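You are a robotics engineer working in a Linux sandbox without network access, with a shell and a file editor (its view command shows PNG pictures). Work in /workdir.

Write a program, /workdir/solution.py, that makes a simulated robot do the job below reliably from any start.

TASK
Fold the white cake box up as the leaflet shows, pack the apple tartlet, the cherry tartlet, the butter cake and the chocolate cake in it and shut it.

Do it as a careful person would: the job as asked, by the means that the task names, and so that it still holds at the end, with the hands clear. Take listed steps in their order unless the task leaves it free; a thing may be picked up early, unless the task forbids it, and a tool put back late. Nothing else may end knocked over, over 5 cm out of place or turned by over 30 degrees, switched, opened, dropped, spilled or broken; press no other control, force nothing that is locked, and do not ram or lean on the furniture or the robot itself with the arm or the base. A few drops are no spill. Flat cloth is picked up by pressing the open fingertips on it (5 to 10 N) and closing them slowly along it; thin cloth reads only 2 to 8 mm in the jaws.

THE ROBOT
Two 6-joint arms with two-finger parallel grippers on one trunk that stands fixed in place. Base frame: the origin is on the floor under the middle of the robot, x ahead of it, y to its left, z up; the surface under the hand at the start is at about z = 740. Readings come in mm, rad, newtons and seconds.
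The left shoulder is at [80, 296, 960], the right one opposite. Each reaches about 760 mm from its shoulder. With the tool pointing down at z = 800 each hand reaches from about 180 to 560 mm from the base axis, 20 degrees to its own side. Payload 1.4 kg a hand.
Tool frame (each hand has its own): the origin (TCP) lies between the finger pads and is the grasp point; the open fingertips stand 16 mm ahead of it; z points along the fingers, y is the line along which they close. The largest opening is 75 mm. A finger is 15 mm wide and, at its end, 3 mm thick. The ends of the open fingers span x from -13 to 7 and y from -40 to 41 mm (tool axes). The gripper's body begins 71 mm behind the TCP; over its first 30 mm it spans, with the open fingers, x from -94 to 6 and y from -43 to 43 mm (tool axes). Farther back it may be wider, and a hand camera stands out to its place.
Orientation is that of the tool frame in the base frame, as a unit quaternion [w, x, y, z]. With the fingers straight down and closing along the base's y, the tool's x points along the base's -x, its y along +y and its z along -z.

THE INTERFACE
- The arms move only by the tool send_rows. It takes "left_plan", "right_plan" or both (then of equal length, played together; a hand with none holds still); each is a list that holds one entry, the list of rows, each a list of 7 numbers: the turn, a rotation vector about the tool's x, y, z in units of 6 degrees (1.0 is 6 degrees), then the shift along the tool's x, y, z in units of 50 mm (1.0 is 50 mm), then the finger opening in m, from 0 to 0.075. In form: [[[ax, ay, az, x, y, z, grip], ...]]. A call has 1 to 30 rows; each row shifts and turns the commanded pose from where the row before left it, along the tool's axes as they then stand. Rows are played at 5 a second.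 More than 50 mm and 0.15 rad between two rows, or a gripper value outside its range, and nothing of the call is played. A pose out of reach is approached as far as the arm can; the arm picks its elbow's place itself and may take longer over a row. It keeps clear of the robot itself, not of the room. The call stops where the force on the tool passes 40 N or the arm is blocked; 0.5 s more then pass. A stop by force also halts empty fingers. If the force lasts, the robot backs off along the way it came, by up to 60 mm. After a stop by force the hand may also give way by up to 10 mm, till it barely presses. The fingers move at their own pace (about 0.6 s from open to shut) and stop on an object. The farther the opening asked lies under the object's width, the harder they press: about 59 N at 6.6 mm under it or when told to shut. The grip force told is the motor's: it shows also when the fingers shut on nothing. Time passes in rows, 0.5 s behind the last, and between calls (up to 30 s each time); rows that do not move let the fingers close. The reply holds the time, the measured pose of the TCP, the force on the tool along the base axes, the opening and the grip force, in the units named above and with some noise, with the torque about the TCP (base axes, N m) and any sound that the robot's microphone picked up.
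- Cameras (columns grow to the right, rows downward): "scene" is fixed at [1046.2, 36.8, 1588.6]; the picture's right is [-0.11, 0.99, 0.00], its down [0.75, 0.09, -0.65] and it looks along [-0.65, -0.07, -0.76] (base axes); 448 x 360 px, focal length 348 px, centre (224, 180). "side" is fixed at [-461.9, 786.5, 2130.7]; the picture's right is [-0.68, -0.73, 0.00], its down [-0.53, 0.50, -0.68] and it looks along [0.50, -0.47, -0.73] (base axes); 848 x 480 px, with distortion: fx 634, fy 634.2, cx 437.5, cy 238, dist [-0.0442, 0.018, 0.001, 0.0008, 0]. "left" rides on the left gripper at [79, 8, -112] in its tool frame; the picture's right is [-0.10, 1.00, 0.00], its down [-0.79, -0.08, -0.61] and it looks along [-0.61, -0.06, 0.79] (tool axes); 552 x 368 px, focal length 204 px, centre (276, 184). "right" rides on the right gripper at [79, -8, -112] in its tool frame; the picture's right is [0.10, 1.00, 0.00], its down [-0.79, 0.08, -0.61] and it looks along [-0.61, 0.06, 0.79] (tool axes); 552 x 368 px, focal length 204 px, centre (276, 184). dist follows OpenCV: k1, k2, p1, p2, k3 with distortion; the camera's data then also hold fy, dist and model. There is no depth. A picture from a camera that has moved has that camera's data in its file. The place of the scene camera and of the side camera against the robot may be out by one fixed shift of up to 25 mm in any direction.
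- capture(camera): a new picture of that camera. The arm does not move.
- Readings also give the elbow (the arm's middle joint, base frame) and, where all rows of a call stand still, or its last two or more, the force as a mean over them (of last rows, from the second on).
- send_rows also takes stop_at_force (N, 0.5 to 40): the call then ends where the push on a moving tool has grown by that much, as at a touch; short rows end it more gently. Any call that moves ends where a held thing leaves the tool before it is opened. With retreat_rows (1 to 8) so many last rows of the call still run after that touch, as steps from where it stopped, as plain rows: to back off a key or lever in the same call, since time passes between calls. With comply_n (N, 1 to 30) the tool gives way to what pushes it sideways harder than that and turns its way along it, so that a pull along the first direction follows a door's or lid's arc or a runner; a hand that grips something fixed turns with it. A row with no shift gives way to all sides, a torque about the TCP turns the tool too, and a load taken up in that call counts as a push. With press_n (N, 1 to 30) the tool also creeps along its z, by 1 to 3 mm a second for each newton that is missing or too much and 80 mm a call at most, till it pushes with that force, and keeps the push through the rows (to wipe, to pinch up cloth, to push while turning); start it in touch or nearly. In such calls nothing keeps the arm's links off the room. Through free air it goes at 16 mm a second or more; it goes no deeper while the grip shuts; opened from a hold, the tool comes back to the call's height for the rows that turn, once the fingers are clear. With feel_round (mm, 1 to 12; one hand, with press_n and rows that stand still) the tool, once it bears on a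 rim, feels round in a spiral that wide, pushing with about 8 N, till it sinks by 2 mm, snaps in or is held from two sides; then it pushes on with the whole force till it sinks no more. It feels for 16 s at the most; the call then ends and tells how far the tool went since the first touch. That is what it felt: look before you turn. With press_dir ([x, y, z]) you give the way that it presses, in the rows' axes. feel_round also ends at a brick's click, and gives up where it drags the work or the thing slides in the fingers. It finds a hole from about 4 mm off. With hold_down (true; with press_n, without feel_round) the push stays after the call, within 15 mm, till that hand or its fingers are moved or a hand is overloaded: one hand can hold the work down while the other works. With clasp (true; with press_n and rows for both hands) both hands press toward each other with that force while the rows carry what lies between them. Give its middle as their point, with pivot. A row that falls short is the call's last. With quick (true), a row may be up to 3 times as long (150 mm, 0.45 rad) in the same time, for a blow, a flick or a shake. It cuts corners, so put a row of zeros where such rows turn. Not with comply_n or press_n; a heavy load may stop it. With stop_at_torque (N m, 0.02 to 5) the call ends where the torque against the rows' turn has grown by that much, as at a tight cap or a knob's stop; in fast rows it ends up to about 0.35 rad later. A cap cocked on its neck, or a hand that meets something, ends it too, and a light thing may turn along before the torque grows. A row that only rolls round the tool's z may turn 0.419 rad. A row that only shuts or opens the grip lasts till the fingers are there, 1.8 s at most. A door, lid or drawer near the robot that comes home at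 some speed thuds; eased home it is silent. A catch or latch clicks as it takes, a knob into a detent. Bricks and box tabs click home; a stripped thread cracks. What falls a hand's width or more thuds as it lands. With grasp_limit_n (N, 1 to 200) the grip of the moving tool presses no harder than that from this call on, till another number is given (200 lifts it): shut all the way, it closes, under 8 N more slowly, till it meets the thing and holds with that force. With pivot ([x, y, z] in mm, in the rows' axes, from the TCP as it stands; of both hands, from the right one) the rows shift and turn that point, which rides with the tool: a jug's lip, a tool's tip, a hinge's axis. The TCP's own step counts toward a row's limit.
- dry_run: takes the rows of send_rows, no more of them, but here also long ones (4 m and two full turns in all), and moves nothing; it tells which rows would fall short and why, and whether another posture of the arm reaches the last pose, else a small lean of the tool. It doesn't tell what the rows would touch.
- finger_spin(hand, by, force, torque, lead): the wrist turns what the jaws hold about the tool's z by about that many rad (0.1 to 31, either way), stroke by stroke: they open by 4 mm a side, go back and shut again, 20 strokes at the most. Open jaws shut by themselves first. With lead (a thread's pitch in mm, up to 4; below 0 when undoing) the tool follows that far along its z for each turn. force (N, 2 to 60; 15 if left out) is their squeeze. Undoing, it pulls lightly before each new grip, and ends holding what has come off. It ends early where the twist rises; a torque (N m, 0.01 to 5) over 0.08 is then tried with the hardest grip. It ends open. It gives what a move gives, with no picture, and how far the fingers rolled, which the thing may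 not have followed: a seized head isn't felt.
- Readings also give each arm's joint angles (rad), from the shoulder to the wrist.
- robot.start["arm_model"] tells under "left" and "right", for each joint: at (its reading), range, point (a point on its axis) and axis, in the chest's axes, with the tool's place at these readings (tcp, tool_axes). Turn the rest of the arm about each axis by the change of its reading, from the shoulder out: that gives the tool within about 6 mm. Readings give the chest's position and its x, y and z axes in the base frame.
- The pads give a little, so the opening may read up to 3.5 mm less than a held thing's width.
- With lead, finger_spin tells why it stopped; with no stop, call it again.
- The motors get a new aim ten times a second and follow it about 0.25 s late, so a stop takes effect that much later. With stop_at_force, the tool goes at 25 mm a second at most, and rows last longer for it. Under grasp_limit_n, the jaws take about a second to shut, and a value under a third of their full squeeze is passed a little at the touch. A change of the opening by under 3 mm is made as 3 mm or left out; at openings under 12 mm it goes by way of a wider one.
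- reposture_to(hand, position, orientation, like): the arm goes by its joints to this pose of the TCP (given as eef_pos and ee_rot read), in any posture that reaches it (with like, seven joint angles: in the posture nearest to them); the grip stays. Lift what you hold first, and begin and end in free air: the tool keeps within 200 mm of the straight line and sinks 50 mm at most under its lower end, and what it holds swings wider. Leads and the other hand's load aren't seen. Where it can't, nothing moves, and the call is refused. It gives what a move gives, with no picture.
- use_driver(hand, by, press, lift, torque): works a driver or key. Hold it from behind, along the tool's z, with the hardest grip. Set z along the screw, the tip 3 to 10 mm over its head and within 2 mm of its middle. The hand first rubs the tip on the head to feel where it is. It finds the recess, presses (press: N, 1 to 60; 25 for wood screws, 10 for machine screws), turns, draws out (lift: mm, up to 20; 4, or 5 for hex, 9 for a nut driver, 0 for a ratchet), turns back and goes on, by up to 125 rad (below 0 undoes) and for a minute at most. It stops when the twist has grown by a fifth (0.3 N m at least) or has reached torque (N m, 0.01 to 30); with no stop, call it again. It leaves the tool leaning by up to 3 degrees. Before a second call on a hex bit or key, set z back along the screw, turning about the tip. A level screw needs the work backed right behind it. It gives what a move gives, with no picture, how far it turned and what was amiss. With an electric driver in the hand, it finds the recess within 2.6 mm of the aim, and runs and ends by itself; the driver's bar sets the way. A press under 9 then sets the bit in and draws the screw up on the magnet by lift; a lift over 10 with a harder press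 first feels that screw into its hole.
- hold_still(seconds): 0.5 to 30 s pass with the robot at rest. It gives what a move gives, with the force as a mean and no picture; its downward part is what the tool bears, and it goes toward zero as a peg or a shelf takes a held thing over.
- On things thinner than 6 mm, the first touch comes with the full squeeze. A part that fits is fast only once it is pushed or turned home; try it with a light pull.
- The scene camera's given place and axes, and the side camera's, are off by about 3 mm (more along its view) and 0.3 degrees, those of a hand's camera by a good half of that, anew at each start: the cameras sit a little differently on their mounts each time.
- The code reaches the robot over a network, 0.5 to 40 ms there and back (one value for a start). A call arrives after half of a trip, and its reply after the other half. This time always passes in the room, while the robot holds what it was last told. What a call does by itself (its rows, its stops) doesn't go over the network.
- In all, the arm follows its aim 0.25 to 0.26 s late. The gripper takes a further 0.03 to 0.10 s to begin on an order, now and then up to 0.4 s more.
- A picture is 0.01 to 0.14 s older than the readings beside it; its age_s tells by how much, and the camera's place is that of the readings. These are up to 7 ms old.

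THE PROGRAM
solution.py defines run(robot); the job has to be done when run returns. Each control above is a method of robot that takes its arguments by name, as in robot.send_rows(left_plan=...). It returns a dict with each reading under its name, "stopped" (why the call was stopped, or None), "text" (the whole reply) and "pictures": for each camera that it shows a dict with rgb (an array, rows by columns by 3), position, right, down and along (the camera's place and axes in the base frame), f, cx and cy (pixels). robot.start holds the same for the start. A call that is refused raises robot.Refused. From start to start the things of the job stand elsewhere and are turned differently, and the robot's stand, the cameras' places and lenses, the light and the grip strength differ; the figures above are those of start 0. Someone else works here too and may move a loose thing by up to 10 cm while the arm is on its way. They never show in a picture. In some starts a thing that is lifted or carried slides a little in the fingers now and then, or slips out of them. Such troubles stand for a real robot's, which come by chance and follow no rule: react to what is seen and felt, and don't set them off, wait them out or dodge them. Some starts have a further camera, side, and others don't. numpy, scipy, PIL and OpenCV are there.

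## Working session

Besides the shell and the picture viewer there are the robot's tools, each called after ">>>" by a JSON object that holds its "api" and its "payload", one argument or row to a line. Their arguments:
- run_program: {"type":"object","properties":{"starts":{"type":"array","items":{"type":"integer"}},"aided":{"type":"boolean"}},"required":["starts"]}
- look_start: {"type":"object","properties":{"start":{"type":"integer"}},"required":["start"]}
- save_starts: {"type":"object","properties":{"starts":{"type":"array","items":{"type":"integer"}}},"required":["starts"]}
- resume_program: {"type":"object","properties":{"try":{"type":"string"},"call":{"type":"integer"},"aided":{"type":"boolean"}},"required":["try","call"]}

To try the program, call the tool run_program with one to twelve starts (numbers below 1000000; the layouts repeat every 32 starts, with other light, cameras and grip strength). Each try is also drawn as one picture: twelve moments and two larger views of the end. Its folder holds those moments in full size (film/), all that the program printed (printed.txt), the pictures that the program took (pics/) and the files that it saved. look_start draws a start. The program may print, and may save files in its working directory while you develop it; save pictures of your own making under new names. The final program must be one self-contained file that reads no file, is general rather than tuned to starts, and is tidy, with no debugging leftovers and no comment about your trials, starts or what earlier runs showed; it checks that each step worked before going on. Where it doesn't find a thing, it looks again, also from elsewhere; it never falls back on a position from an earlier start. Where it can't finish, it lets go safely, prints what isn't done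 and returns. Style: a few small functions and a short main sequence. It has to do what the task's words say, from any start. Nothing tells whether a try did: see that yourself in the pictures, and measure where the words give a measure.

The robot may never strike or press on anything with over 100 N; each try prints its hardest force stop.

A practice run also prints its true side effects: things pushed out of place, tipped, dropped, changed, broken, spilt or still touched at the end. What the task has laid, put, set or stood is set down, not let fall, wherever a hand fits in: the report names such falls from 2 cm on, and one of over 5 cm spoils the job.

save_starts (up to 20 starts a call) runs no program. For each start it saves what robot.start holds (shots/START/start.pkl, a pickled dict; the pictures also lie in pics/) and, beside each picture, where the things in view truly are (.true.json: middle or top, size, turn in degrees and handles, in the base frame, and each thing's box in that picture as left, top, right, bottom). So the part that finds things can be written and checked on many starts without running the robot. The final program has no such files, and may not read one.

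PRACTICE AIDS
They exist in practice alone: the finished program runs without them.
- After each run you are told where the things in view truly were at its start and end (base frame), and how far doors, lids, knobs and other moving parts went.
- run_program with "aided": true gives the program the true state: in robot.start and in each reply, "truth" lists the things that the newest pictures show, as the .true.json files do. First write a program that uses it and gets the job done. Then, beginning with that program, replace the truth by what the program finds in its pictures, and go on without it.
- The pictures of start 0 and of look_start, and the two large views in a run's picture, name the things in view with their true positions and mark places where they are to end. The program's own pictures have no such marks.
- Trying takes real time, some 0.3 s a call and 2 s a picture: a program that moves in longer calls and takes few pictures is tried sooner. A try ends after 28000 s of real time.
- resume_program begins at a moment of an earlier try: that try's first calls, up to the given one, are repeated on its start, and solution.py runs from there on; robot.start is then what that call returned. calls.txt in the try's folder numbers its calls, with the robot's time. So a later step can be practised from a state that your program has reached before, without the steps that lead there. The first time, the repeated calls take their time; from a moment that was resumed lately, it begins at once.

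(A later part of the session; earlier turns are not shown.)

```bash
cd /workdir && cat src/h_fold.py
```

```text
# For sides and wings: the points of the edge to take, where to hold for prying and for bending, and places that suit.
FLAPS = {'side': ([(134, y) for y in (0, 30, -30, 55, -55)], [(103, y) for y in (0, -35, 35)],
                  list(itertools.product((-15, -40), (0, -45, 45))), [(400, 0, -90)]),
         'wing': ([(121.5, y) for y in (190, 176, 210)], [(99, 190), (99, 165)],
                  list(itertools.product((-15, -45), (135, 170, 205))), [(345, 0, -90)])}


CHILDREN = {side: [name for name in PANELS if PANELS[name][0] == side] for side in SIDES}


def rubbing(rig, panel, states, roll):
    """Ways for the inner face of one finger to take a point of a panel's edge along through the states."""
    hand, kind = panel.split()
    width, out = 45, np.cross(Z, PANELS[panel][2])
    frames = [panel_poses(np.eye(4), {**rig.angles, **angles})[panel] for angles in states]
    picks = np.unique(np.linspace(0, len(states) - 1, 2 + len(states) // 15).astype(int))
    scenes = {k: rig.scene([panel] if roll > 10 else PANELS, **states[k]) for k in picks}
    finger = unit(Z + np.tan(np.radians(roll)) * out)
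    along = np.array([F[:3, :3] @ out for F in frames])
    past = np.cross(finger, along) @ PANELS[panel][2]
    inward = -np.where(past[:, None] > 0, along, finger)
    for (cost, (x, y)), lean, flip in itertools.product(enumerate(FLAPS[kind][0]), (0, -15, 15, -30, 30, -42, 42), (1, -1)):
        R = facing(np.tan(np.radians(roll)) * Z - out, -Z, lean, flip)
        arc = np.array([apply(F, [SIGN[hand] * x, y, -SKIN]) for F in frames])
        first = min((arc[0, 2] - 5 * abs(R[2, 0])) / finger[2], 12)
        overlap = np.interp(np.maximum.accumulate(past), (0, 0.4), (first, 12 - 5 * abs(R[2, 0])))
        tips = arc + overlap[:, None] * inward
        foot, *path = (tool_at(tip, R, TIP - flip * width / 2 * Y) for tip in [[*(tips[0] + 13 * out)[:2], 5 * abs(R[2, 0])], *tips])
        stations = [(pose(14 * out + 30 * Z) @ path[0], 0), (foot, 0)] + [(path[k], k) for k in scenes]
        for arm in rig.arms:
            yield arm, abs(lean) / 4 + cost, [(rig.box @ T, width, scenes[k]) for T, k in stations], foot, path, out, along


def engage(rig, option, force, down):
    """Feel for the table beside the panel's edge, and bring the fingertip against the edge. Returns its path, set to the table's height as felt."""
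    arm, _, stations, foot, path, out, _ = option
    rig.travel(arm, *stations[0][:2])
    rig.look(arm)
    steer(rig, arm, [(pose(up * Z) @ foot, -press * Z) for up, press in ((18, 0), (9, 0), (4, 0), (1, 1), (0, 3), (0, 5), (0, 5))])
    felt = apply(arm.true(), TIP)[2] - apply(arm.true(arm.aim), TIP)[2]; log('   felt', felt)
    path = [pose(felt * Z) @ T for T in path]
    steer(rig, arm, [(pose(off * out) @ path[0], -inward * out - down * Z) for off, inward in (
        (12, 0), (11, 0), (7, 1), (3, 1.5), *((0, inward) for inward in np.linspace(1.5, force, 4)))]); peek(rig, 'edge', arm)
    return path


def pry(rig, panel):
    """Hold a panel down and tip the rest of the blank up by the opposite edge, so that the panel stays a little raised."""
    hand, kind = panel.split()
    s, (_, spots, _, wishes) = SIGN[hand], FLAPS[kind]
    states = [{'roll': -s * by, panel: by} for by in np.r_[0:6:0.75, 6:43:2]]
    option = held_down(rig, 'pry up the ' + panel, lambda: rubbing(rig, f'{OPPOSITE[hand]} {kind}', states, 8), [(s * x, y) for x, y in spots], 26, wishes, states, Y)
    arm, *_, out, along = option
    path = engage(rig, option, 7, 3)
    steer(rig, arm, list(zip(path, 1.2 * np.cross(PANELS[panel][2], -along) - 7 * along))); peek(rig, 'top', arm)
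    down = path[:12:-1]
    steer(rig, arm, [(T, -press * out) for T, press in zip(down, np.linspace(6, 2, len(down)))]
          + [(pose(off * out + up * Z) @ path[12], NO_PUSH) for off, up in ((0, -2), (4, -2), (10, -2), (20, -2), (20, 10))])
    let_go(rig); peek(rig, 'pried', arm)
    rig.expect({panel: 5, f'{OPPOSITE[hand]} {kind}': rig.angles.get(f'{OPPOSITE[hand]} {kind}', 0)}, 6)
    inspect(rig, panel, f'{OPPOSITE[hand]} {kind}')


def bend(rig, panel):
    """Push a raised panel over with a fingertip, well past upright, and let its crease set there."""
    hand, kind = panel.split()
    (_, _, spots, wishes), now, top, force = FLAPS[kind], rig.angles[panel], 160 if kind == 'side' else 155, 4.3
    bends = np.r_[np.arange(now, 40, 2.5), np.arange(top, max(40, now), -4)[::-1]]
    option = held_down(rig, 'bend the ' + panel, lambda: rubbing(rig, panel, [{panel: a} for a in bends], 25), [(SIGN[hand] * x, y) for x, y in spots], 26, wishes, crease=Y)
    arm, *_, out, along = option
    normal = np.cross(PANELS[panel][2], along)
    ways = normal * np.interp(bends, (65, 90), (1, 1.33))[:, None] - along * np.interp(bends, (9, 65), (1.5, 0))[:, None]
    taut = np.interp(bends, (now, 1 + abs(now) / KEEPS), (np.interp(now, (15, 40), (1, 0.2)), 1))
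    path = engage(rig, option, np.interp(now, (10, 30, 50), (5.5, 2.5, 1)), np.interp(now, (8, 14), (2, 0)))
    cuts = np.unique(np.r_[0, np.searchsorted(bends, (60, 90, 120, 140)), len(bends)])
    for start, end in zip(cuts, cuts[1:]):
        for k in (start, end - 1, end - 1):
            steer(rig, arm, list(zip(path[k:end], force * (taut[:, None] * ways)[k:end])))
            lag = arm.lag(rig.box[:3, :3] @ normal[end - 1]); log('   at', bends[end - 1], 'force', force, 'lag', lag)
            # At the end a side's ears come up against the flat walls, and how far it gets depends on the force.
            jammed = kind == 'side' and end == len(bends)
            force = ((12 if now < 70 else 15) - lag) / 1.33 if jammed else max(force + 0.6 * lag, 4.3 if bends[end - 1] < 110 else 3)
            if lag < 1.5 and not jammed:
                break
    peek(rig, f'bent {force:.1f}', arm)
    rig.wait(6)
    rest = KEEPS * top
    back = np.flatnonzero(bends > rest - 8)[::-2]
    steer(rig, arm, [(path[k], force * ways[k] * max(0, bends[k] - rest) / (top - rest)) for k in back]
          + [(pose(off * out + up * Z) @ path[back[-1]], NO_PUSH) for off, up in ((6, 4), (12, 15), (15, 30), (15, 45))])
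    let_go(rig); peek(rig, 'set', arm)
    rig.expect({panel: 86 if kind == 'side' else rest, **dict.fromkeys(CHILDREN.get(panel, ()), -12)}, 8)
    inspect(rig, panel, *CHILDREN.get(panel, ()))


def tuck(rig, ear):
    """Pinch an ear and twist it in, well past square, and let its crease set there."""
    side, s = PANELS[ear][0], SIGN[ear.split()[0]]
    upright = min(rig.angles[side], 90)
    spots = list(itertools.product((0, -60 * s), (-150, -100, -45, 0, 45, 100, 150, 200)))
    now, leans = {**rig.angles, side: min(rig.angles[side], 86)}, [a + b for a in (-90, 90) for b in (0, -10, 10, -20, 20, -30, 30)]
    ways = lambda: ((arm, cost + (156 - top) / 2, *rest) for top in (156, 151, 105)[:2 + (now[ear] < -5)] for ahead in (10, 30, 50)
                    for arm, cost, *rest in pinching(rig, ear, [(112, 102), (109, 115)], leans, sweep({**now, ear: now[ear] + ahead}, {ear: top})))
    grasp = held_down(rig, 'fold the ' + ear, ways, spots, 14, [(390, 0, -105), (340, 0, -10)])
    arm, first, top = grasp[0], grasp[5][0][ear], grasp[5][-1][ear]
    pinch(rig, grasp)
    follow(rig, grasp, {ear: top}); peek(rig, 'bent', arm)
    rig.wait(6)
    follow(rig, grasp, {ear: max(KEEPS * top, first)})
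    release(rig, arm, STRADDLE + max(0, first - KEEPS * top))
    let_go(rig); peek(rig, 'folded', arm)
    rig.expect({ear: KEEPS * top, side: upright}, 2)
    rig.look(arm, (2, 1))


def tip_forward(rig, front):
    """Hold the front wall down and tip the box up by a side, so that the wall stays raised."""
    states = sweep({**rig.angles, front: 0}, {'pitch': 46, front: 46})
    ways = lambda: (way for hand in SIGN for way in pinching(rig, hand + ' side', [(110, 20), (110, 45), (110, 58)], range(-50, 51, 10), states, states[0]))
    grasp = held_down(rig, 'tip the box forward', ways, list(itertools.product((0, -35, 35, -68, 68), (-108,))), 20, [(480, 0, -70), (420, 0, -50), (400, 0, -25)], states)
    arm = grasp[0]
    rig.expect({front: 0}, 2)
    pinch(rig, grasp)
    follow(rig, grasp, {'pitch': 46, front: 46}, push=3 * Z); peek(rig, 'tipped', arm)
    rig.wait(4)
    follow(rig, grasp, {'pitch': 27, front: 27}, push=Z)
    let_go(rig)
    follow(rig, grasp, {'pitch': 0})
    release(rig, arm); peek(rig, 'down', arm)
    rig.expect({front: 18}, 8)
    inspect(rig, front)


CHAIN = 'front', 'top', 'inner'


def rolling(rig, states, pushes):
    """Ways for the back of one finger to push the front wall up and the inner wall over, while the other opens to come down outside."""
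    frames = [panel_poses(np.eye(4), state)['inner'] for state in states]
    widths = [np.interp(state['top'], (15, 48), (12, 48)) for state in states]
    scenes = {k: rig.scene(('floor', *CHAIN), **states[k]) for k in np.linspace(0, len(states) - 1, 7).astype(int)}
    for x, lean, flip in itertools.product((0, 45, -45), (0, -15, 15, -30, 30, -40, 40), (1, -1)):
        R, path = facing(Y, -Z, lean, flip), []
        for F, state, width in zip(frames, states, widths):
            roll = turn(X, np.interp(state['front'], (45, 90), (6, 0)))
            finger = roll @ unit([0, 0.21, 1])
            inward = F[:3, 1] if np.cross(finger, F[:3, 1])[0] > 0 else -finger
            edge = apply(F, [x, -174.5 if x else -171.5, -SKIN])
            path.append(tool_at(edge + ((17 if x else 14) - 5 * abs(R[2, 0])) * inward, roll @ R, TIP + flip * (width / 2 + 2) * Y))
        home = tool_at([x, -70.5, 3.5 + 5 * abs(R[2, 0])], R)
        stations = [(pose([0, -14, up]) @ path[0], 0) for up in (35, 0)] + [(path[k], k) for k in scenes] + [(home, len(path) - 1)]
        for arm in rig.arms:
            yield arm, abs(lean) / 4, [(rig.box @ T, widths[k], scenes[k], rig.box[:3, :3] @ pushes[k]) for T, k in stations], path, home, widths


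def roll_over(rig, _):
    """Push the front wall up and the inner wall over the ears, and squeeze the two together."""
    stops = (rig.angles['front'], 0, 0), (rig.angles['front'] + 18, 7, 6), (90, 7, 6), (90, 90, 10), (90, 90, 25)
    states = sweep(*(dict(zip(CHAIN, stop)) for stop in stops), step=3.5)
    frames = [panel_poses(np.eye(4), state)['inner'] for state in states]
    total = np.array([sum(state.values()) for state in states])
    forces = np.interp(total, (total[0], total[0] + 25, 103, 115, 190, 195), (0, 2.6, 2.2, 4.6, 5.4, 7))
    pushes = [force * F[:3, 2] - F[:3, 1] * np.interp(a, (55, 85), (-force, 0)) for force, F, a in zip(forces, frames, total)]
    spots = list(itertools.product((-40, -20, 0, 20, 40), (20, 42)))
    arm, _, stations, path, home, widths = held_down(rig, 'roll the front wall over', lambda: rolling(rig, states, pushes), spots, 17, [(400, -30, -45), (400, 0, -25)], crease=X)
    rig.travel(arm, *stations[0][:2])
    rig.look(arm); peek(rig, 'behind', arm)
    rows = [(pose([0, y, z]) @ path[0], NO_PUSH, 12) for y, z in ((-14, 24), (-14, 12), (-14, 0), (-10, 0), (-5, 0))]
    steer(rig, arm, rows + list(zip(path, pushes, widths))); peek(rig, 'rolled', arm)
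    top, rig.clicks = path[-1][2, 3] - home[2, 3], 0
    steer(rig, arm, [(pose([0, 13, top]) @ home, [0, 1, -8], 36)] * 2
          + [(pose([0, 13, up]) @ home, [0, 2, -9], 36) for up in np.linspace(top, 0, 12)] + [(pose(13 * Y) @ home, [0, 2, -3], 36)]); peek(rig, 'down', arm)
    steer(rig, arm, [(pose(max(w - 10, 0) / 2 * Y) @ home, [0, 2, -1], w) for w in (32, 28, 24, 20, 16, 12, 8, 4, 0, 0, 0)]); peek(rig, 'squeezed', arm)
    rig.expect(dict.fromkeys(CHAIN, 90), 1)
    steer(rig, arm, [(pose(up * Z) @ home, NO_PUSH, 24) for up in (0, 0, 10, 25, 40, 55, 68)])
    let_go(rig); peek(rig, f'standing {rig.clicks}', arm)
    rig.look(arm, (4, 2))


def locking(rig):
    """Ways to set the shut fingertips crosswise on the front wall."""
    scene = rig.scene(DOUBLE)
    for arm, x, lean, flip in itertools.product(rig.arms, (0, 35, -35), range(-30, 31, 10), (1, -1)):
        T = tool_at([x, -68, 50], turn(Y, lean) @ facing(X, -Z, 0, flip))
        force = min(30, arm.strength(arm.joints(rig.box @ T), -Z))
        yield arm, abs(lean) / 3 + abs(x) / 10 + 30 - force, [(rig.box @ pose(up * Z) @ T, 0, scene) for up in (40, 0)], T, force


def lock(rig, tabs):
    """Press the inner wall down till its tabs click into their slots."""
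    arm, _, stations, T, force = arrange(rig, 'press the tabs home', lambda least: first(rig.ranked(locking(rig), least=least)), [(400, -30, -45)])
    rig.make_room(rig.other(arm))
    rig.travel(arm, *stations[0][:2])
    rig.look(arm)
    steer(rig, arm, [(pose(up * Z) @ T, NO_PUSH) for up in (30, 20, 12, 6, 2)] + [(T, -part * force * Z) for part in (0.1, 0.25, 0.45, 0.65, 0.85, 1)]); peek(rig, 'pressed', arm)
    rig.wait(3)
    steer(rig, arm, [(pose(up * Z) @ T, -part * force * Z) for up, part in ((0, 0.6), (0, 0.3), (0, 0), (15, 0), (40, 0))]); peek(rig, f'locked {rig.clicks}', arm)
    rig.look(arm, (2, 1))
    # A wall that bears three presses and stays up is home, even if a click was not heard.
    rig.angles[tabs] = rig.angles.get(tabs, 0) + max(rig.clicks, 0.7)
    rig.clicks = 0


def braced(rig, holds, state):
    """The holds, checked also against where the other hand takes the box."""
    scene = rig.scene(DOUBLE, **state)
    return [(arm, cost, stations + [(*stations[2][:2], scene)], *rest) for arm, cost, stations, *rest in holds]


def fold_flap(rig, flap):
    """One hand tips the box by its front wall so that the other can take the flap by one end, stand the lid up with it, and fold it."""
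    tipped = {**rig.angles, 'pitch': 26}
    states = sweep(tipped, {'pitch': 0, 'back': 50}, {'back': 90}, {'back': 55}, {flap: 106})
    ways = lambda: (way for s in (1, -1) for way in pinching(rig, flap, [(-s * 56, 285)], s * np.arange(40, 111, 10), states, tipped, 60))
    holds = lambda _: braced(rig, pinching(rig, 'front', [(x, 95, 3.5) for x in (0, 55, -55)], range(-45, 46, 15), sweep(rig.angles, tipped)), {'back': 90, 'lid': 10})
    grasp, hold = arrange(rig, 'fold the flap', lambda least: best_pair(rig, ways(), holds, least), [(390, 0, -75), (400, 0, -45), (400, 0, -15)], states)
    arm = grasp[0]
    rig.make_room(arm)
    pinch(rig, hold)
    follow(rig, hold, {'pitch': 28}, push=-1.5 * Z); peek(rig, 'tipped', hold[0])
    carried(rig, hold); log('   carried', rig.place, rig.angles['pitch'])
    pinch(rig, grasp, look=False)
    follow(rig, grasp, {'pitch': 0, 'back': 50}, {'back': 92}, push=2, helper=hold); peek(rig, 'upright', arm)
    rig.wait(6)
    follow(rig, grasp, {'back': 55}, helper=hold)
    follow(rig, grasp, {flap: 106}, push=-1.2); peek(rig, 'bent', arm)
    rig.wait(4)
    follow(rig, grasp, {flap: 61})
    release(rig, arm); peek(rig, 'free', arm)
    carried(rig, hold)
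    release(rig, hold[0])
    rig.expect({'back': 40}, 8)
    survey(rig, ['back', flap])
```

```bash
cd /workdir && cat src/i_pack.py src/j_shut.py src/k_main.py
```

```text
BERTHS = [(-35, 31, 21), (35, 31, 21), (-35, -28, 21), (35, -28, 21)]
CAKE = np.array([(17 * np.cos(a), 17 * np.sin(a), -9) for a in np.radians(range(0, 360, 60))])


def packed(rig):
    """The tops of the cakes that are seen in the box, in its frame, and of the others."""
    tops = np.array(spot_cakes(rig))
    local = apply(inv(rig.box), tops)
    inside = np.all(np.abs(local[:, :2]) < (78, 62), 1)
    return list(local[inside]), list(tops[~inside])


def cake_blocks(tops):
    return [block(on_table(*top[:2], yaw), (-24, -14, 0), (24, 14, top[2] - TABLE)) for top in tops for yaw in (0, 60, 120)]


def gripping(arm, top, lean, width, scene):
    """Ways for the fingers to stand on either side of a cake, leaned that much about the line along which they close."""
    for yaw in range(-105, 106, 15):
        T = tool_at(top - (15 - lean / 12) * Z, arm.leaning(top, lean, yaw, yaw), TIP + (lean / 4.5 - 5) * X)
        yield arm, abs(yaw) / 40, [(pose(up * Z) @ T, width, scene) for up in (TABLE + 78 - top[2], 25, 0)], top


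def packing(rig, inside, outside, least):
    """For each cake outside: what stands round it, the way to take it, and the way to set it in the box with the same lean."""
    inside, scene, boards, plans = [apply(rig.box, top) for top in inside], rig.scene(['floor']), rig.low, []
    for k, top in enumerate(outside):
        rig.low, ways = cake_blocks(inside + outside[k + 1:]), []
        berths = [berth for berth in apply(rig.box, BERTHS) if all(np.linalg.norm((berth - other)[:2]) > 42 for other in inside)]
        for arm, lean in itertools.product(rig.arms, (0, 10, 20, 28, 35, 42)):
            for score, take in rig.ranked(gripping(arm, top, lean, 75, scene))[:1]:
                sets = ((arm, cost + n / 2, *rest) for n, berth in enumerate(berths) for _, cost, *rest in gripping(arm, berth, lean, 60, scene))
                ways += [(min(score, 12) + 2 * other - lean / 10, take, put) for other, put in rig.ranked(sets, least=least)[:1]]
        if ways:
            plans.append((rig.low, *max(ways, key=lambda way: way[0])[1:]))
            inside.append(plans[-1][2][3])
    rig.low = boards
    return len(plans) == len(outside) and plans


def take(rig, option):
    """Come over a cake, look where it is till the hand is right above it, grip it lightly and lift it."""
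    arm, _, ((above, *_), _, (T, *_)), top = option
    rig.make_room(rig.other(arm))
    rig.travel(arm, above, 75)
    shift, off = np.zeros(3), np.full(3, 9)
    for _ in range(3):
        if np.linalg.norm(off) > 6:
            rig.go(arm, pose(shift + 32 * Z) @ T, step=10)
            view = rig.snap(arm); note_cake(rig, view, top)
            off = min((seen - top - shift for *_, seen in view.cakes(top)), key=np.linalg.norm, default=np.full(3, 99)); log('  cake off', off)
            if np.linalg.norm(off) > 25:
                raise Trouble('a cake is not where it was')
            shift += off
    T = pose(shift) @ T
    rig.move(arm, [pose(up * Z) @ T for up in (32, 26, 20, 14, 9, 5, 2, 0)]); peek(rig, 'round', arm)
    rig.move(arm, [T] * 3, 0, grasp_limit_n=3.5); peek(rig, 'gripped', arm)
    if not 40 < arm.width < 58:
        raise Trouble('missed a cake')
    arm.load, arm.source = np.c_[apply(inv(T), top + shift + CAKE), np.full(len(CAKE), 9)], T
    rig.go(arm, pose(shift) @ above, step=8); peek(rig, 'lifted', arm)


def carry(rig, arm, T):
    """Take a cake straight across if that way is free."""
    way = arm.joints(np.array(line(arm.true(arm.aim), T, 20)))
    if rig.margin(arm, way, arm.width, rig.scene(), rig.body(rig.other(arm))).min() > 0:
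        rig.go(arm, T, step=20)
    else:
        rig.travel(arm, T)


def set_down(rig, arm, T):
    rig.move(arm, [pose(up * Z) @ T for up in (54, 47, 40, 33, 26, 19, 12, 7, 3, 1, 0, -1)]); peek(rig, 'set', arm)
    arm.load = NO_LOAD
    rig.move(arm, [T] * 3 + line(T, pose(60 * Z) @ T, 8), 60, grasp_limit_n=200); peek(rig, 'left', arm)


def pack(rig, _):
    """Set each cake that is still outside on a free part of the box's floor, and count them again."""
    inside, outside = packed(rig)
    plans = arrange(rig, 'pack the cakes', lambda least: packing(rig, inside, outside, least), [(390, 0, -75), (400, 0, -15)])
    box, boards = rig.box, rig.low
    for rig.low, grasp, (arm, _, stations, berth) in plans:
        log('plan pack', arm.name, grasp[3].round(), apply(inv(box), berth).round(), 'lean', np.degrees(np.arccos(-stations[0][0][2, 2])))
        take(rig, grasp)
        carry(rig, arm, rig.box @ inv(box) @ stations[0][0])
        rig.look(arm); peek(rig, 'over', arm)
        set_down(rig, arm, rig.box @ inv(box) @ stations[-1][0]); log('   cakes', true_cakes(rig))
    rig.low = boards
    rig.angles['cakes'] = len(packed(rig)[0])


LID = 'back', 'lid', 'flap', 'right wing', 'left wing', 'right back ear', 'left back ear'
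BEAK = turn(X, 45) @ np.c_[Y, X, -Z]
CUP, POKE = 50, 26  # How far from their creases the lid and the flap are pushed.
FED = {'back': 88, 'lid': 67, 'flap': 101}, {'lid': 80}


def cupping(state, lean, flip, spare=0):
    """The open hand with one fingertip on the lid and, once that is well over, the other behind the back wall: pose, opening, lever."""
    F = panel_poses(np.eye(4), state)['lid']
    lever, angle = np.interp(state['back'] + state['lid'], (95, 130), (118, CUP)), np.radians(max(state['lid'], 55))
    span = CUP * np.sin(angle) + 2, CUP * np.cos(angle) + 15
    R = turn(X, -np.degrees(np.arctan2(span[1], span[0]))) @ facing(Y, -Z, lean, flip)
    width = min(np.hypot(*span) + spare, 75)
    return tool_at(apply(F, [0, 120.7 + lever, -SKIN - 5 * abs(R[2, 0])]), R, TIP - flip * width / 2 * Y), width, lever


def shutting(rig, states):
    """Ways to bring the lid over."""
    scenes = {k: rig.scene(LID, **states[k]) for k in np.linspace(0, len(states) - 1, 8).astype(int)}
    for arm, lean, flip in itertools.product(rig.arms, (0, -12, 12, -24, 24), (1, -1)):
        stations = [(*cupping(states[k], lean, flip, 20)[:2], scenes[k]) for k in scenes]
        stations = [(pose([0, 30, up]) @ stations[0][0], *stations[0][1:]) for up in (45, 0)] + stations
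        yield arm, abs(lean) / 3, [(rig.box @ T, *rest) for T, *rest in stations], (lean, flip)


def poking(state, rest):
    """The shut fingers, set steeper than they rest, with their foremost corner against the flap."""
    F = panel_poses(np.eye(4), state)['flap']
    return tool_at(apply(F, [0, 259 + POKE, -SKIN]), rest[:3, :3] @ turn(Y, -20), [6, 0, 16])


def tucking(rig, lids, flaps):
    """Ways for the shut fingers to lie on the front wall while the lid comes over, and then to push the flap in."""
    scenes = [rig.scene(DOUBLE, **state) for state in lids[::5]]
    for arm, swivel in itertools.product(rig.arms, (0, 10, -10, 20, -20)):
        T = tool_at([0, -70.5, 48], turn(Z, swivel) @ BEAK, [-10, 0, 10])
        stations = [(pose([0, -20, 40]) @ T, scenes[0])] + [(pose(6 * Z) @ T, scene) for scene in scenes]
        stations += [(pose([0, -20, 45]) @ poking(flaps[0], T), scenes[-1])]
        stations += [(poking(state, T), rig.scene(('lid', 'flap', *DOUBLE), **state)) for state in flaps[::5]]
        yield arm, abs(swivel) / 4, [(rig.box @ T, 0, scene) for T, scene in stations], T


def bring_over(rig, arm, style, lids):
    """Push the back wall up and the lid over, with as much force as the fingertip turns out to need, and set the other behind the wall."""
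    start, more = cupping(lids[0], *style, 20)[0], 0
    steer(rig, arm, [(pose([0, y, z]) @ start, NO_PUSH, 75) for y, z in ((30, 30), (30, 15), (30, 0), (20, 0), (10, 0))])
    for part in [*np.array_split(lids, 4), lids[-1:]]:
        rows = []
        for state in part:
            T, width, lever = cupping(state, *style, 20)
            normal = panel_poses(np.eye(4), state)['lid'][:3, 2]
            moment = 200 * min(1, 0.2 + (state['back'] + state['lid'] - lids[0]['back'] - lids[0]['lid']) / 40)
            rows.append((T, (moment / (lever + 47 * (state['back'] < 90)) + more) * normal, width))
        steer(rig, arm, rows)
        more = np.clip(more + 0.6 * arm.lag(rig.box[:3, :3] @ normal), -2, 3); log('   more', more)
    peek(rig, 'over', arm)
    steer(rig, arm, [(T, rows[-1][1], width) for T, width, _ in (cupping(state, *style, spare) for spare in (12, 8, 4, 0, 0))])
    rig.angles = state; peek(rig, 'cupped', arm)


def rim_height(rig, arm, loose):
    """Look how the lid stands, and tell how high its front edge is."""
    if not rig.search(arm, loose, []):
        raise Trouble('the lid is not to be seen')
    return apply(panel_poses(np.eye(4), rig.angles)['lid'], 259 * Y)[2]


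def feed_in(rig, arm, style, helper, rest):
    """One hand pushes the flap in while the other lowers the lid, till the flap is behind the front wall."""
    sent = rig.angles['lid']
    rig.travel(helper, rig.box @ pose([0, -20, 45]) @ poking(rig.angles, rest))
    rim_height(rig, helper, ['lid', 'flap'])
    seen, B, more = rig.angles, rig.box[:3, :3], np.zeros(3)
    ahead, states = np.clip(sent - seen['lid'], -6, 6), sweep(seen, *FED, step=3)
    steer(rig, helper, [(pose([0, -by, 2.5 * by]) @ poking(seen, rest), NO_PUSH) for by in (14, 10, 7, 4, 2)]); peek(rig, 'touch', helper)

    def rows(state, fade=1, off=0):
        frames = panel_poses(np.eye(4), state)
        poke = 170 / POKE * (state['flap'] - seen['flap']) / (103 - seen['flap']) * frames['flap'][:3, 2] + more
        push = np.interp(state['flap'] + state['lid'], (0, 150, 170), (2, 2, 5.5)) * frames['lid'][:3, 2]
        T, width, _ = cupping({'back': 90, 'lid': state['back'] + state['lid'] - 90 + ahead}, *style)
        return ((rig.box @ T, width, B @ [0, min(push[1], -0.7 * fade * poke[1]), push[2]]),
                (rig.box @ pose([0, -off, 0]) @ poking(state, rest), 0, fade * B @ poke))

    def play(steps):
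        rig.together({hand: tuple(zip(*column)) for hand, column in zip((arm, helper), zip(*steps))})

    for n, part in enumerate(np.array_split(states, 7) + [states[-1:] * 2] * 4):
        play([rows(state) for state in part])
        rig.angles = part[-1]; peek(rig, f'flap {more}', helper)
        if n >= 6 and rim_height(rig, helper, ['lid']) < 84:
            break
        more += [0, *(0.5 * helper.lag(B @ way) for way in (Y, Z))] if n < 6 else [0, 0.7, -0.7]
    else:
        raise Trouble('the flap does not go in')
    play([rows(states[-1], fade, off) for fade, off in ((0.6, 0), (0.3, 2), (0, 5), (0, 12), (0, 20), (0, 30))]); peek(rig, 'out', helper)


def shut(rig, _):
    """Bring the lid over while the box is held by its front wall, feed the flap in and press the lid home."""
    lids = sweep({'lid': 0, **rig.angles}, {'back': 90, 'lid': max(8, rig.angles.get('lid', 0))}, {'lid': 58}, step=4)
    flaps = sweep(lids[-1], *FED, step=3)
    plan = lambda least: best_pair(rig, shutting(rig, lids + flaps[::3]), lambda _: tucking(rig, lids, flaps), least)
    (arm, _, stations, style), (helper, _, posts, rest) = arrange(rig, 'shut the lid', plan, [(390, 0, 0), (460, 0, 0)])
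    rig.make_room(arm)
    rig.travel(helper, *posts[0][:2])
    rig.look(helper)
    steer(rig, helper, [(pose(up * Z) @ rest, NO_PUSH) for up in (30, 20, 12, 6, 2)] + [(rest, -force * Z) for force in (2, 5, 8, 10)]); peek(rig, 'holding', helper)
    rig.travel(arm, *stations[0][:2])
    bring_over(rig, arm, style, lids)
    steer(rig, helper, [(rest, -5 * Z)] + [(pose([0, y, z]) @ rest, NO_PUSH) for y, z in ((0, 0), (0, 5), (-15, 8), (-30, 8), (-45, 8))])
    feed_in(rig, arm, style, helper, rest)
    T = pose([0, 16, 2]) @ rest
    rig.go(helper, rig.box @ pose([0, -45, 45]) @ T)
    steer(rig, helper, [(pose([0, y, z]) @ T, -force * Z) for y, z, force in (
        (-20, 45, 0), (0, 45, 0), (0, 35, 0), (0, 26, 1), (0, 18, 3), (0, 10, 4), (0, 4, 5), (0, 0, 7), (0, 0, 12))]); peek(rig, 'home', helper)
    rig.go(arm, backed(arm.true(arm.aim), 50), 75)
    rig.wait(8)
    steer(rig, helper, [(pose(z * Z) @ T, -force * Z) for z, force in ((0, 8), (0, 4), (0, 0), (5, 0), (15, 0), (30, 0), (50, 0))]); peek(rig, 'shut', helper)
    rig.angles.update(back=88, lid=93, flap=86)
    survey(rig, ['back', 'lid'])


RAISED, UPRIGHT = 5.5, 76
# The steps in the leaflet's order: what to do, to which part, and how far that part has got when it is done.
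STEPS = [*((pry, side, RAISED) for side in SIDES), *((bend, side, 81) for side in SIDES),
         *((tuck, f'{hand} {end} ear', UPRIGHT) for hand in SIGN for end in ('front', 'back')),
         (tip_forward, 'front', 12), (roll_over, 'front', 80), (lock, 'tabs', 2),
         *((pry, wing, RAISED) for wing in WINGS), *((bend, wing, UPRIGHT) for wing in WINGS),
         (fold_flap, 'flap', 20), (pack, 'cakes', 4), (shut, 'lid', 76)]
LOOSE = {**{side: [side, *ears] for side, ears in CHILDREN.items()}, 'front': CHAIN, 'tabs': CHAIN, 'flap': LID[:3], 'cakes': (), 'lid': LID[:3]}


def withdraw(rig):
    """Let go of everything without harm; a cake goes back where it came from."""
    for arm in sorted(rig.arms, key=lambda arm: arm is rig.holder):
        with contextlib.suppress(Trouble):
            if len(arm.load):
                carry(rig, arm, pose(54 * Z) @ arm.source)
                set_down(rig, arm, arm.source)
            elif arm.true()[2, 3] < TABLE + 170:
                release(rig, arm, min(75, arm.width + 24), grasp_limit_n=200)
    rig.holder, rig.lost, rig.angles = None, True, {name: a for name, a in rig.angles.items() if name not in MOVES}


def achieve(rig, action, part, enough):
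    """Try a step till it has worked, and tell whether it has. After trouble everything is looked at afresh."""
    for rig.tries in range(7):
        try:
            if rig.lost:
                survey(rig, LOOSE.get(part, [part]))
            if rig.angles.get(part, 0) < enough:
                log('STEP', action.__name__, part, rig.reply.get('t', '')); save(rig, f'{rig.robot.calls:03d}')
                action(rig, part)
            if rig.angles.get(part, 0) >= enough:
                return True
            log('TROUBLE', 'only', rig.angles.get(part, 0))
        except Trouble as trouble:
            log('TROUBLE', trouble)
            withdraw(rig)
    return False


def work(rig, steps):
    left = list(itertools.dropwhile(lambda step: achieve(rig, *step), steps))
    with contextlib.suppress(Trouble):
        rig.clear()
    for action, part, _ in left:
        print('Not done:', action.__name__.replace('_', ' '), part)


def run(robot):
    work(Rig(robot), STEPS)
```

```bash
cd /workdir && cat src/dbg.py dev/main.py tools/dry.py tools/R tools/r.sh tools/x.sh dev/x.py tools/b2.sh tools/ed.py; cat /tmp/raw.py /tmp/v.py; ls runs | tail -30; nproc; free -g
```

```text
import pickle
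np.set_printoptions(precision=1, suppress=True, linewidth=190)
def log(*a):
    print(*[round(float(v), 1) if isinstance(v, (float, np.floating)) else v for v in a], file=open('log.txt', 'a'))
NAMES = {'front wall': 'front', 'wall top': 'top', 'inner wall': 'inner', 'back wall': 'back', 'lid flap': 'flap', 'right lid wing': 'right wing', 'left lid wing': 'left wing'}
def true_angles(tr):
    return {NAMES.get(t['name'][15:], t['name'][15:]): t['now'] for t in tr or [] if 'now' in t}
def true_box(tr):
    for t in tr or []:
        if t['name'] == 'white cake box': return np.array([*t['centre'], t['yaw'], t['tilt']])
def short(k): return ''.join(w[0] for w in k.split()) + ('' if ' ' in k else k[1:3])
def brief(a):
    return ' '.join(short(k) + f'={v:.1f}' for k, v in sorted(a.items()) if abs(v) > 1.6)
def record(rig, view, C, S, free, fit):
    n = rig.robot.calls
    pickle.dump(dict(pic=view.pic, C=C, S=S, free=free, angles=dict(rig.angles), truth=rig.truth, place=rig.place.copy(), pose=view.pose), open(f'look{n:03d}.pkl', 'wb'))
    ta = true_angles(rig.truth)
    log(f'  look{n}', *getattr(view, 'stats', ()), *((fit[0], ' '.join(f"{short(k)}:{fit[2][k]:.0f}~{fit[3][k]:.0f}/{ta.get(k, 0):.0f}" for k in free if free[k] > 2.4 or abs(fit[2][k] - ta.get(k, fit[2][k])) > 4), 'BELIED' * int(view.belies(inv(nudge(C, fit[0])), fit[2], np.eye(4)))) if fit else ['none']))
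def truth_now(rig, cam):
    rig.truth = rig.robot.capture(camera=cam).get('truth')
def peek(rig, tag, arm, cam=None):
    truth_now(rig, cam or arm.name); B = inv(rig.box)
    a, c = apply(B @ arm.true(), TIP), apply(B @ arm.true(arm.aim), TIP)
    log(f' {rig.robot.calls}', tag, 'off', a - c, np.degrees(rotvec((B @ arm.true())[:3, :3] @ (B @ arm.true(arm.aim))[:3, :3].T)), 'F', B[:3, :3] @ arm.force, 'w', arm.width, rig.reply[arm.name + '_grip_force'], 'oF', B[:3, :3] @ rig.other(arm).force,
        '|', true_box(rig.truth), brief(true_angles(rig.truth)), *rig.robot.heard); rig.robot.heard.clear()
def save(rig, name):
    d = {k: v for k, v in rig.__dict__.items() if k not in ('robot', 'reply', 'view', 'last', 'eyes')}
    d['arms'] = [a.__dict__ for a in rig.arms]; d['holder'] = rig.holder and rig.holder.name
    d['calls'] = rig.robot.calls
    pickle.dump(d, open(name + '.pkl', 'wb'))
    log('SAVED', name, 'at call', rig.robot.calls)
class Count:
    def __init__(self, robot, n=0):
        self.r, self.calls, self.start, self.Refused = robot, n, robot.start, robot.Refused
        self.heard = []
    def __getattr__(self, k):
        def f(**kw):
            self.calls += 1
            r = getattr(self.r, k)(**kw)
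            self.heard += [f'{key}={v}' for key, v in r.items() if not key.startswith(('left', 'right', 'chest')) and key not in ('t', 'text', 'pictures', 'truth', 'stops so far', 'stopped') and v and not key.startswith('stopped')]
            return r
        return f
def load(robot, f):
    d = pickle.load(open('/workdir/runs/' + f + '.pkl', 'rb'))
    rig = Rig.__new__(Rig)
    rig.__dict__.update(d)
    rig.robot = robot and Count(robot, d['calls'])
    rig.arms = []
    for a in d['arms']:
        arm = Arm.__new__(Arm); arm.load = NO_LOAD; arm.__dict__.update(a); rig.arms.append(arm)
    rig.holder = {a.name: a for a in rig.arms}.get(d['holder'])
    rig.__dict__.setdefault('tall', []); rig.__dict__.setdefault('low', list(d.get('things', {}).values())); rig.__dict__.setdefault('table', None)
    for k, v in dict(doubt={}, tries=0, lost=False).items(): rig.__dict__.setdefault(k, v)
    start = pickle.load(open('/workdir/shots/0/start.pkl', 'rb')); rig.eyes = {}
    for arm in rig.arms:
        arm.__dict__.setdefault('beyond', arm.aim); rig.eyes[arm] = rig.view(Arm(start, arm.name), start)
    rig.reply = robot and robot.start; rig.__dict__.setdefault('force', 0)
    return rig
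def true_things(rig, start):
    import json, glob
    th = {t['name']: t for f in glob.glob(f'/workdir/shots/{start % 32}/pics/*.true.json') for t in json.load(open(f))['things']}
    rig.place = np.array([*th['white cake box']['centre'][:2], th['white cake box']['yaw']])
    for pair in (('apple tartlet', 'cherry tartlet'), ('butter cake', 'chocolate cake')):
        a, b = (np.array(th[n]['centre'][:2]) for n in pair)
        rig.low.append(block(on_table(*(a + b) / 2, np.degrees(np.arctan2(*(b - a)[::-1]))), (-88, -48, 0), (88, 48, 28)))
def cheat(rig, cam='scene'):
    truth_now(rig, cam); a = true_angles(rig.truth); rig.angles.update(a); log('  cheat', true_box(rig.truth), brief(a))

def begin(robot):
    """A rig placed by the true positions of the layout that the start's truth matches."""
    import json, glob
    rig = Rig(Count(robot))
    tb = true_box(robot.start['truth'])
    def dist(n):
        for f in glob.glob(f'/workdir/shots/{n}/pics/*.true.json'):
            b = true_box(json.load(open(f))['things'])
            if b is not None: return np.abs(b - tb).sum()
    rig.layout = min(range(32), key=dist)
    true_things(rig, rig.layout)
    return rig
def why(rig, option, others=()):
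    arm, out = option[0], {}
    for i, (T, width, scene, *_) in enumerate(option[2]):
        q = arm.joints(T); fingers, hand, links, hull = arm.balls(q, width, T); body = np.r_[hand, links]; things = [*STAND, *rig.tall, *rig.low]
        sl = np.degrees(np.r_[np.minimum(q - arm.range[:, 0], arm.range[:, 1] - q), q[2] - 0.45])
        parts = {f'J{sl.argmin() + 1}': 2.5 * sl.min(), 'body-things': room(body, [TOP, *things]) - 5, 'body-box': room(body, scene[0]) - 5, 'fing-things': room(fingers, things) - 3, 'fing-box': 4 * room(fingers, scene[1]),
                 'fing-table': 4 * (min(fingers[:, 2] - fingers[:, 3]) - TABLE + 7), 'self': apart(body[:len(HAND)], body[len(HAND) + 4:]) + 10, 'stand': room(hull, STAND) - 10}
        if len(others): parts.update({'other': apart(hull, others) - 15})
        for k, v in parts.items():
            if v < out.get(k, (20,))[0]: out[k] = round(v), i
    return out
def whynot(rig, options, others=(), n=6):
    rows = [(o, why(rig, o, others)) for o in options]
    rows.sort(key=lambda r: -min([v[0] for v in r[1].values()], default=20))
    for o, w in rows[:n]: print(o[0].name, round(o[1], 1), w)
    return [r[0] for r in rows]
def note_views(rig, views):
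    pickle.dump(dict(views=[(v.pic, v.pose) for v in views], place=rig.place, angles=rig.angles), open(f'views{rig.robot.calls:03d}.pkl', 'wb'))
    log('survey', rig.place, true_box(rig.truth), 'low', len(rig.low), 'tall', len(rig.tall))
def true_cakes(rig):
    B = inv(on_table(*true_box(rig.truth)[[0, 1, 3]])) if true_box(rig.truth) is not None else np.eye(4)
    return [(t['name'][:4], apply(B, t['centre']).round(), t.get('tilt')) for t in rig.truth or [] if t['name'].endswith(('tartlet', 'cake'))]
def note_cake(rig, view, top):
    pickle.dump(dict(pic=view.pic, pose=view.pose, truth=rig.truth, top=top), open(f'cake{rig.robot.calls:03d}.pkl', 'wb'))

def harmless(f):
    def g(*a, **k):
        try: return f(*a, **k)
        except Exception as e: log('DEBUG ERROR', f.__name__, repr(e))
    return g
record, peek, save, note_views, true_cakes, note_cake = map(harmless, (record, peek, save, note_views, true_cakes, note_cake))
def run(robot):
    work(Rig(Count(robot)), STEPS)
"""Run solution.run without physics: python3 tools/dry.py [-v] [-see] layouts...   (-see: with drawn pictures and the real vision code)"""
import sys, time, pickle, json, glob, os, io, contextlib
os.environ['OMP_NUM_THREADS'] = os.environ['OPENBLAS_NUM_THREADS'] = '1'
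sys.path.insert(0, '/workdir')
import numpy as np, cv2, solution as S
cv2.setNumThreads(0)
from multiprocessing import Pool
CHARTS = pickle.load(open('/workdir/shots/charts.pkl', 'rb'))
V, SEE = '-v' in sys.argv, '-see' in sys.argv
NAMES = 'apple tartlet', 'cherry tartlet', 'butter cake', 'chocolate cake'
class Fake:
    Refused = Exception
    def __init__(self, n):
        self.n, self.start = n, pickle.load(open(f'/workdir/shots/{n}/start.pkl', 'rb'))
        self.start['truth'] = [t for f in glob.glob(f'/workdir/shots/{n}/pics/*.true.json') for t in json.load(open(f))['things']]
        th = {t['name']: t for t in self.start['truth']}; b = th['white cake box']
        self.place = np.array([*b['centre'][:2], b['yaw']]); self.cakes = [np.array(th[k]['centre']) for k in NAMES]
        self.t = 0; self.pics = 0; self.held = None
    def hold_still(self, seconds): self.t += seconds; return {}
    def hear(self, *a): pass
    def capture(self, camera):
        rig = Fake.rig; self.pics += 1
        arm = {a.name: a for a in rig.arms}.get(camera, rig.arms[0]); p = dict(self.start['pictures'][arm.name])
        mount = S.inv(S.Arm(self.start, arm.name).read) @ S.View(p).pose; C = arm.read @ mount
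        p.update(position=C[:3, 3], right=C[:3, 0], down=C[:3, 1], along=C[:3, 2])
        v = S.View(p); v.pose = arm.true() @ mount; img = np.zeros_like(p['rgb']); img[:] = 105, 130, 165
        for b in CHARTS[self.n % 32][2]:
            T = S.inv(np.r_[b[:, :4], [[0, 0, 0, 1]]]); img[S.draw(v.shape, [[v.pixels(S.apply(T, (b[:, 4] - 4) * [[1, 1, -.5], [1, -1, -.5], [-1, -1, -.5], [-1, 1, -.5]]))]]) > 0] = 190, 130, 70
        img[v.silhouette(rig.box if rig.table is not None else S.on_table(*self.place), rig.angles) > 0] = 190
        for c in self.cakes:
            a = np.linspace(0, 6.28, 30); P = np.vstack([c + np.c_[25.5 * np.cos(a), 25.5 * np.sin(a), 0 * a + z] for z in (-9, 9)])
            if S.apply(S.inv(v.pose), P)[:, 2].min() > 30: cv2.fillPoly(img, [cv2.convexHull(np.int32(v.pixels(P) * 8))], (110, 45, 20), shift=3)
        p['rgb'] = img
        return {'pictures': {camera: p}}
def play(self, plans, **o):
    r = getattr(self.robot, 'r', self.robot); Fake.rig = self
    for arm, steps in plans.items():
        for q, g, p in steps:
            if arm.slack(q) < -8: raise S.Trouble(f'out of reach {arm.name} {np.degrees(q).round()} ' + '<'.join(f.name for f in __import__('traceback').extract_stack()[::-1][2:6]))
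            q = np.clip(q, *arm.range.T)
            arm.aim = arm.q = q; arm.beyond = q + arm.give(q, p); arm.grip = g; arm.width = max(g, 2.2)
            if o.get('grasp_limit_n', 99) < 9 and g < 30 and not r.held:
                d = [np.linalg.norm(c - arm.true()[:3, 3]) for c in r.cakes]
                if min(d) < 20: r.held = arm, int(np.argmin(d)), S.apply(S.inv(arm.true()), r.cakes[int(np.argmin(d))])
            if r.held and r.held[0] is arm:
                r.cakes[r.held[1]] = S.apply(arm.true(), r.held[2]); arm.width = max(g, 50)
                if g > 52: r.held = None
        arm.read = arm.chain(arm.q)
    r.t += 0.2 * len(steps) + 0.5; self.reply = {}; self.clicks += 2
    return True
S.Rig.play = play
S.Rig.hear = lambda *a: None
real_chart = S.chart
def chart(rig, views):
    if SEE: real_chart(rig, views)
    r = getattr(rig.robot, 'r', rig.robot); rig.table, tall, rig.low = CHARTS[r.n % 32]
    rig.tall = [b for b in tall if S.room(np.array([[350, 0, 800, 0]]), [b]) < 480 and -b[:, :3].T[0] @ b[:, 3] > 330]
S.chart = chart
real_inspect = S.inspect
def inspect(rig, *loose):
    a = rig.angles[loose[0]]
    rig.angles[loose[0]] = 10 if a == 5 else min(a, 96)
    if 'ear' in loose[-1]: rig.angles.update(dict.fromkeys(loose[1:], EAR))
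    real_inspect(rig, *loose)
S.inspect = inspect
EAR = float(os.environ.get('EAR', -12))
if not SEE:
    class Blind: fitted = True
    S.Rig.look = lambda *a, **k: Blind
    def search(rig, arm, loose, *a): rig.doubt.update(dict.fromkeys(loose, 1)); return Blind
    S.Rig.search = search
    def survey(rig, *a):
        r = getattr(rig.robot, 'r', rig.robot); r.t += 25; r.pics += 4
        if rig.table is None: rig.place = r.place
        Fake.rig = rig; rig.reply = {}; rig.clear()
        chart(rig, []); rig.lost = False
    S.survey = survey
    def snap(rig, arm):
        r = getattr(rig.robot, 'r', rig.robot)
        class V: cakes = staticmethod(lambda p: [(1, -k, c + 9 * S.Z) for k, c in enumerate(r.cakes) if np.linalg.norm(c - p) < 100])
        rig.last = V
        return V
    S.Rig.snap = snap
S.peek = S.cheat = S.save = S.record = S.note_views = S.note_cake = S.true_cakes = lambda *a, **k: None
def one(n):
    out = []
    S.log = lambda *a: out.append(' '.join(str(round(float(v))) if isinstance(v, (float, np.floating)) else str(v) for v in a) + f' @{time.time() - t:.0f}') if str(a[0]).startswith(('plan', 'TROUBLE')) else None
    def withdraw(rig): raise S.Trouble(out[-1][8:] + ' after ' + ' '.join(([o for o in out if o.startswith('plan')] or ['-'])[-1].split('(')[0].split()[1:]) + f' at {rig.place.round()}')
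    S.withdraw = withdraw
    r = Fake(n); t = time.time(); os.chdir('/tmp'); text = io.StringIO()
    try:
        with contextlib.redirect_stdout(text): S.run(r)
        end = text.getvalue().strip().replace('\n', ' / ') or 'ok'
    except S.Trouble as e: end = 'TROUBLE ' + str(e)
    return f'{n}: {end} sim {r.t:.0f}s cpu {time.time() - t:.0f}s moves {sum(o.startswith("plan move [") for o in out)}' + (''.join('\n    ' + o for o in out) if V else '')
if __name__ == '__main__':
    ns = [int(a) for a in sys.argv[1:] if a[0] != '-'] or range(32)
    if '-p' in sys.argv:
        import cProfile, pstats, signal
        def stop(*a): raise S.Trouble('time')
        signal.signal(signal.SIGALRM, stop); signal.alarm(150)
        cProfile.run('print(one(ns[0]))', '/tmp/prof'); pstats.Stats('/tmp/prof').sort_stats('cumtime').print_stats(38); sys.exit()
    with Pool(2) as p:
        for line in p.imap(one, ns): print(line, flush=True)
#!/usr/bin/env python3
"""R NNN: one line or so per start of a run."""
import sys, glob, re, os
n = sys.argv[1] if sys.argv[1:] else sorted(os.listdir('/workdir/runs'))[-1][:3]
for d in sorted(glob.glob(f'/workdir/runs/{n}_*'), key=lambda d: int(d.split('start')[1])):
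    L = open(d + '/log.txt').read().splitlines() if os.path.exists(d + '/log.txt') else []
    out, step = [], ''
    for l in L:
        if l.startswith('STEP'): step = ' '.join(l.split()[1:-1])
        if l.startswith('SAVED'): num = l.split()[1]
        if l.startswith('TROUBLE'): out.append(f'[{num if step else ""} {step}: {l[8:]}]')
        if 'DEBUG ERROR' in l: out.append(l[:80])
    pr = open(d + '/printed.txt').read().strip().splitlines() if os.path.exists(d + '/printed.txt') else []
    print(d.split('start')[1], 'steps', sum(l.startswith('STEP') for l in L), 'moves', sum(l.startswith('plan move') for l in L), 'stops', sum(l.startswith('STOP') and 'left the tool' not in l for l in L), 'short', sum(l.startswith('SHORT') for l in L), ' '.join(out)[:600], '|', (pr[0] + ' .. ' + pr[-1] if pr else '')[:150])
#!/bin/bash
# r.sh 046_start20/17 "[('shut','lid')]"
cd /workdir; echo "RESUME, ONLY = '$1', ${2:-None}" > /tmp/res.py; tools/b2.sh /tmp/res.py dev/r.py; grep "SAVED $(basename $1) " runs/$(dirname $1)/log.txt
#!/bin/bash
cd /workdir; echo "RESUME, ONLY = '$1', ${2:-None}" > /tmp/res.py; tools/b2.sh /tmp/res.py dev/x.py /tmp/v.py dev/r.py; grep "SAVED $(basename $1) " runs/$(dirname $1)/log.txt
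def roll_over(rig, _):
    stops = (rig.angles['front'], 0, 0), (rig.angles['front'] + 18, 7, 6), (90, 7, 6), (90, 90, 10), (90, 90, 25)
    states = sweep(*(dict(zip(CHAIN, stop)) for stop in stops), step=3.5)
    frames = [panel_poses(np.eye(4), state)['inner'] for state in states]
    total = np.array([sum(state.values()) for state in states])
    forces = np.interp(total, (total[0], total[0] + 25, 103, 115, 190, 195), (0, 2.6, 2.2, 4.6, 5.4, 7))
    pushes = [force * F[:3, 2] - F[:3, 1] * np.interp(a, (55, 85), (-force, 0)) for force, F, a in zip(forces, frames, total)]
    spots = list(itertools.product((-40, -20, 0, 20, 40), (20, 42)))
    arm, _, stations, path, home, widths = held_down(rig, 'roll the front wall over', lambda: rolling(rig, states, pushes), spots, 17, [(400, -30, -45), (400, 0, -25)], crease=X)
    log('home', home[:3, 3], 'holder', apply(inv(rig.box) @ rig.holder.true(), TIP))
    rig.travel(arm, *stations[0][:2])
    rig.look(arm); peek(rig, 'behind', arm)
    rows = [(pose([0, y, z]) @ path[0], NO_PUSH, 12) for y, z in ((-14, 24), (-14, 12), (-14, 0), (-10, 0), (-5, 0))]
    steer(rig, arm, rows + list(zip(path, pushes, widths))); peek(rig, 'rolled', arm)
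    top, rig.clicks = path[-1][2, 3] - home[2, 3], 0
    steer(rig, arm, [(pose([0, 13, top]) @ home, [0, 1, -8], 36)] * 2
          + [(pose([0, 13, up]) @ home, [0, 2, -9], 36) for up in np.linspace(top, H, 12)] + [(pose([0, 13, H]) @ home, [0, 2, -3], 36)]); peek(rig, 'down', arm)
    ending(rig, arm, home)
    rig.expect(dict.fromkeys(CHAIN, 90), 1)
    steer(rig, arm, [(pose(up * Z) @ home, NO_PUSH, 24) for up in (0, 0, 10, 25, 40, 55, 68)])
    let_go(rig); peek(rig, f'standing {rig.clicks}', arm)
#!/bin/bash
cd /workdir; cat src/[a-k]_*.py src/dbg.py "$@" > solution.py; python3 -c "import solution"
import re
def sub(f, a, b):
    f = '/workdir/src/' + f + '.py'
    s = open(f).read(); assert s.count(a) == 1, (f, s.count(a), a); open(f, 'w').write(s.replace(a, b))
def func(f, name, new, indent=''):
    """Replace a function (or a method, with indent) by new text."""
    f = '/workdir/src/' + f + '.py'
    s = open(f).read()
    m = re.search(rf'^{indent}def {name}\(.*?\n(?=^{indent}def |^\S|\Z)', s, re.S | re.M)
    tail = m[0][len(m[0].rstrip('\n')):]
    open(f, 'w').write(s[:m.start()] + (new.strip('\n') + tail if new else '') + s[m.end():])
def run(robot):
    rig = load(robot, '048_start4/10'); rig.robot.calls = 249
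    rig.reply = robot.hold_still(seconds=0.5); rig.hear(rig.reply); arm = rig.arms[0]
    B = turn(Z, -50); R = arm.read[:3, :3]
    def rows(steps, **o):
        rig.reply = rig.robot.send_rows(right_plan=[[[0, 0, 0, *map(float, R.T @ B @ [0, dy, dz] / 50), w / 1000] for dy, dz, w in steps]], **o); rig.hear(rig.reply)
        if rig.reply['stopped']: log('STOP', rig.reply['stopped'])
    def see(tag):
        truth_now(rig, 'right'); a = true_angles(rig.truth)
        f, t, i = np.radians([a['front'], a['front'] + a['top'], a['front'] + a['top'] + a['inner']])
        log(tag, 'w', arm.width, rig.reply['right_grip_force'], 'Fz', arm.force[2], 'tipz', arm.read[2, 3], [a[k] for k in CHAIN], 'tab', np.array([-74 - 47 * np.cos(f) - 7 * np.cos(t) - 46.5 * np.cos(i), 1.5 + 47 * np.sin(f) + 7 * np.sin(t) + 46.5 * np.sin(i)]), true_box(rig.truth)[-1], *rig.robot.heard); rig.robot.heard.clear()
    see('down')
    variant(rows, see, rig)
def variant(rows, see, rig):
    rows([(-2, 4, 32)] + [(-2, 0, w) for w in (28, 24, 20, 16)] + [(-2, 0, 12), (-1, 0, 8), (0, 0, 4)] + [(0, 0, 0)] * 3); see('squeezed')
    for k in range(2):
        rows([(0, 0, 13)] * 2 + [(0, 10, 13)] * 2 + [(0, 0, 13)]); see('up')
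        rows([(0, 0, 0)] * 3); see('clamp')
        rows([(0, -10, 0)] * 5); see('preload')
        rows([(0, 0, 10)] * 3); see('ease')
        rows([(0, 10, 10)] * 3); see('relax')
    rows([(0, 0, 24)] * 3, grasp_limit_n=200); see('open')
043_start26
043_start7
044_start2
044_start26
044_start7
045_start13
045_start20
045_start26
045_start5
046_start13
046_start20
046_start26
046_start5
047_start20
048_start1
048_start10
048_start11
048_start12
048_start13
048_start2
048_start3
048_start4
048_start6
048_start7
048_start8
048_start9
049_start4
050_start4
051_start4
052_start4
2
               total        used        free      shared  buff/cache   available
Mem:               3           0           3           0           0           3
Swap:              0           0           0
```

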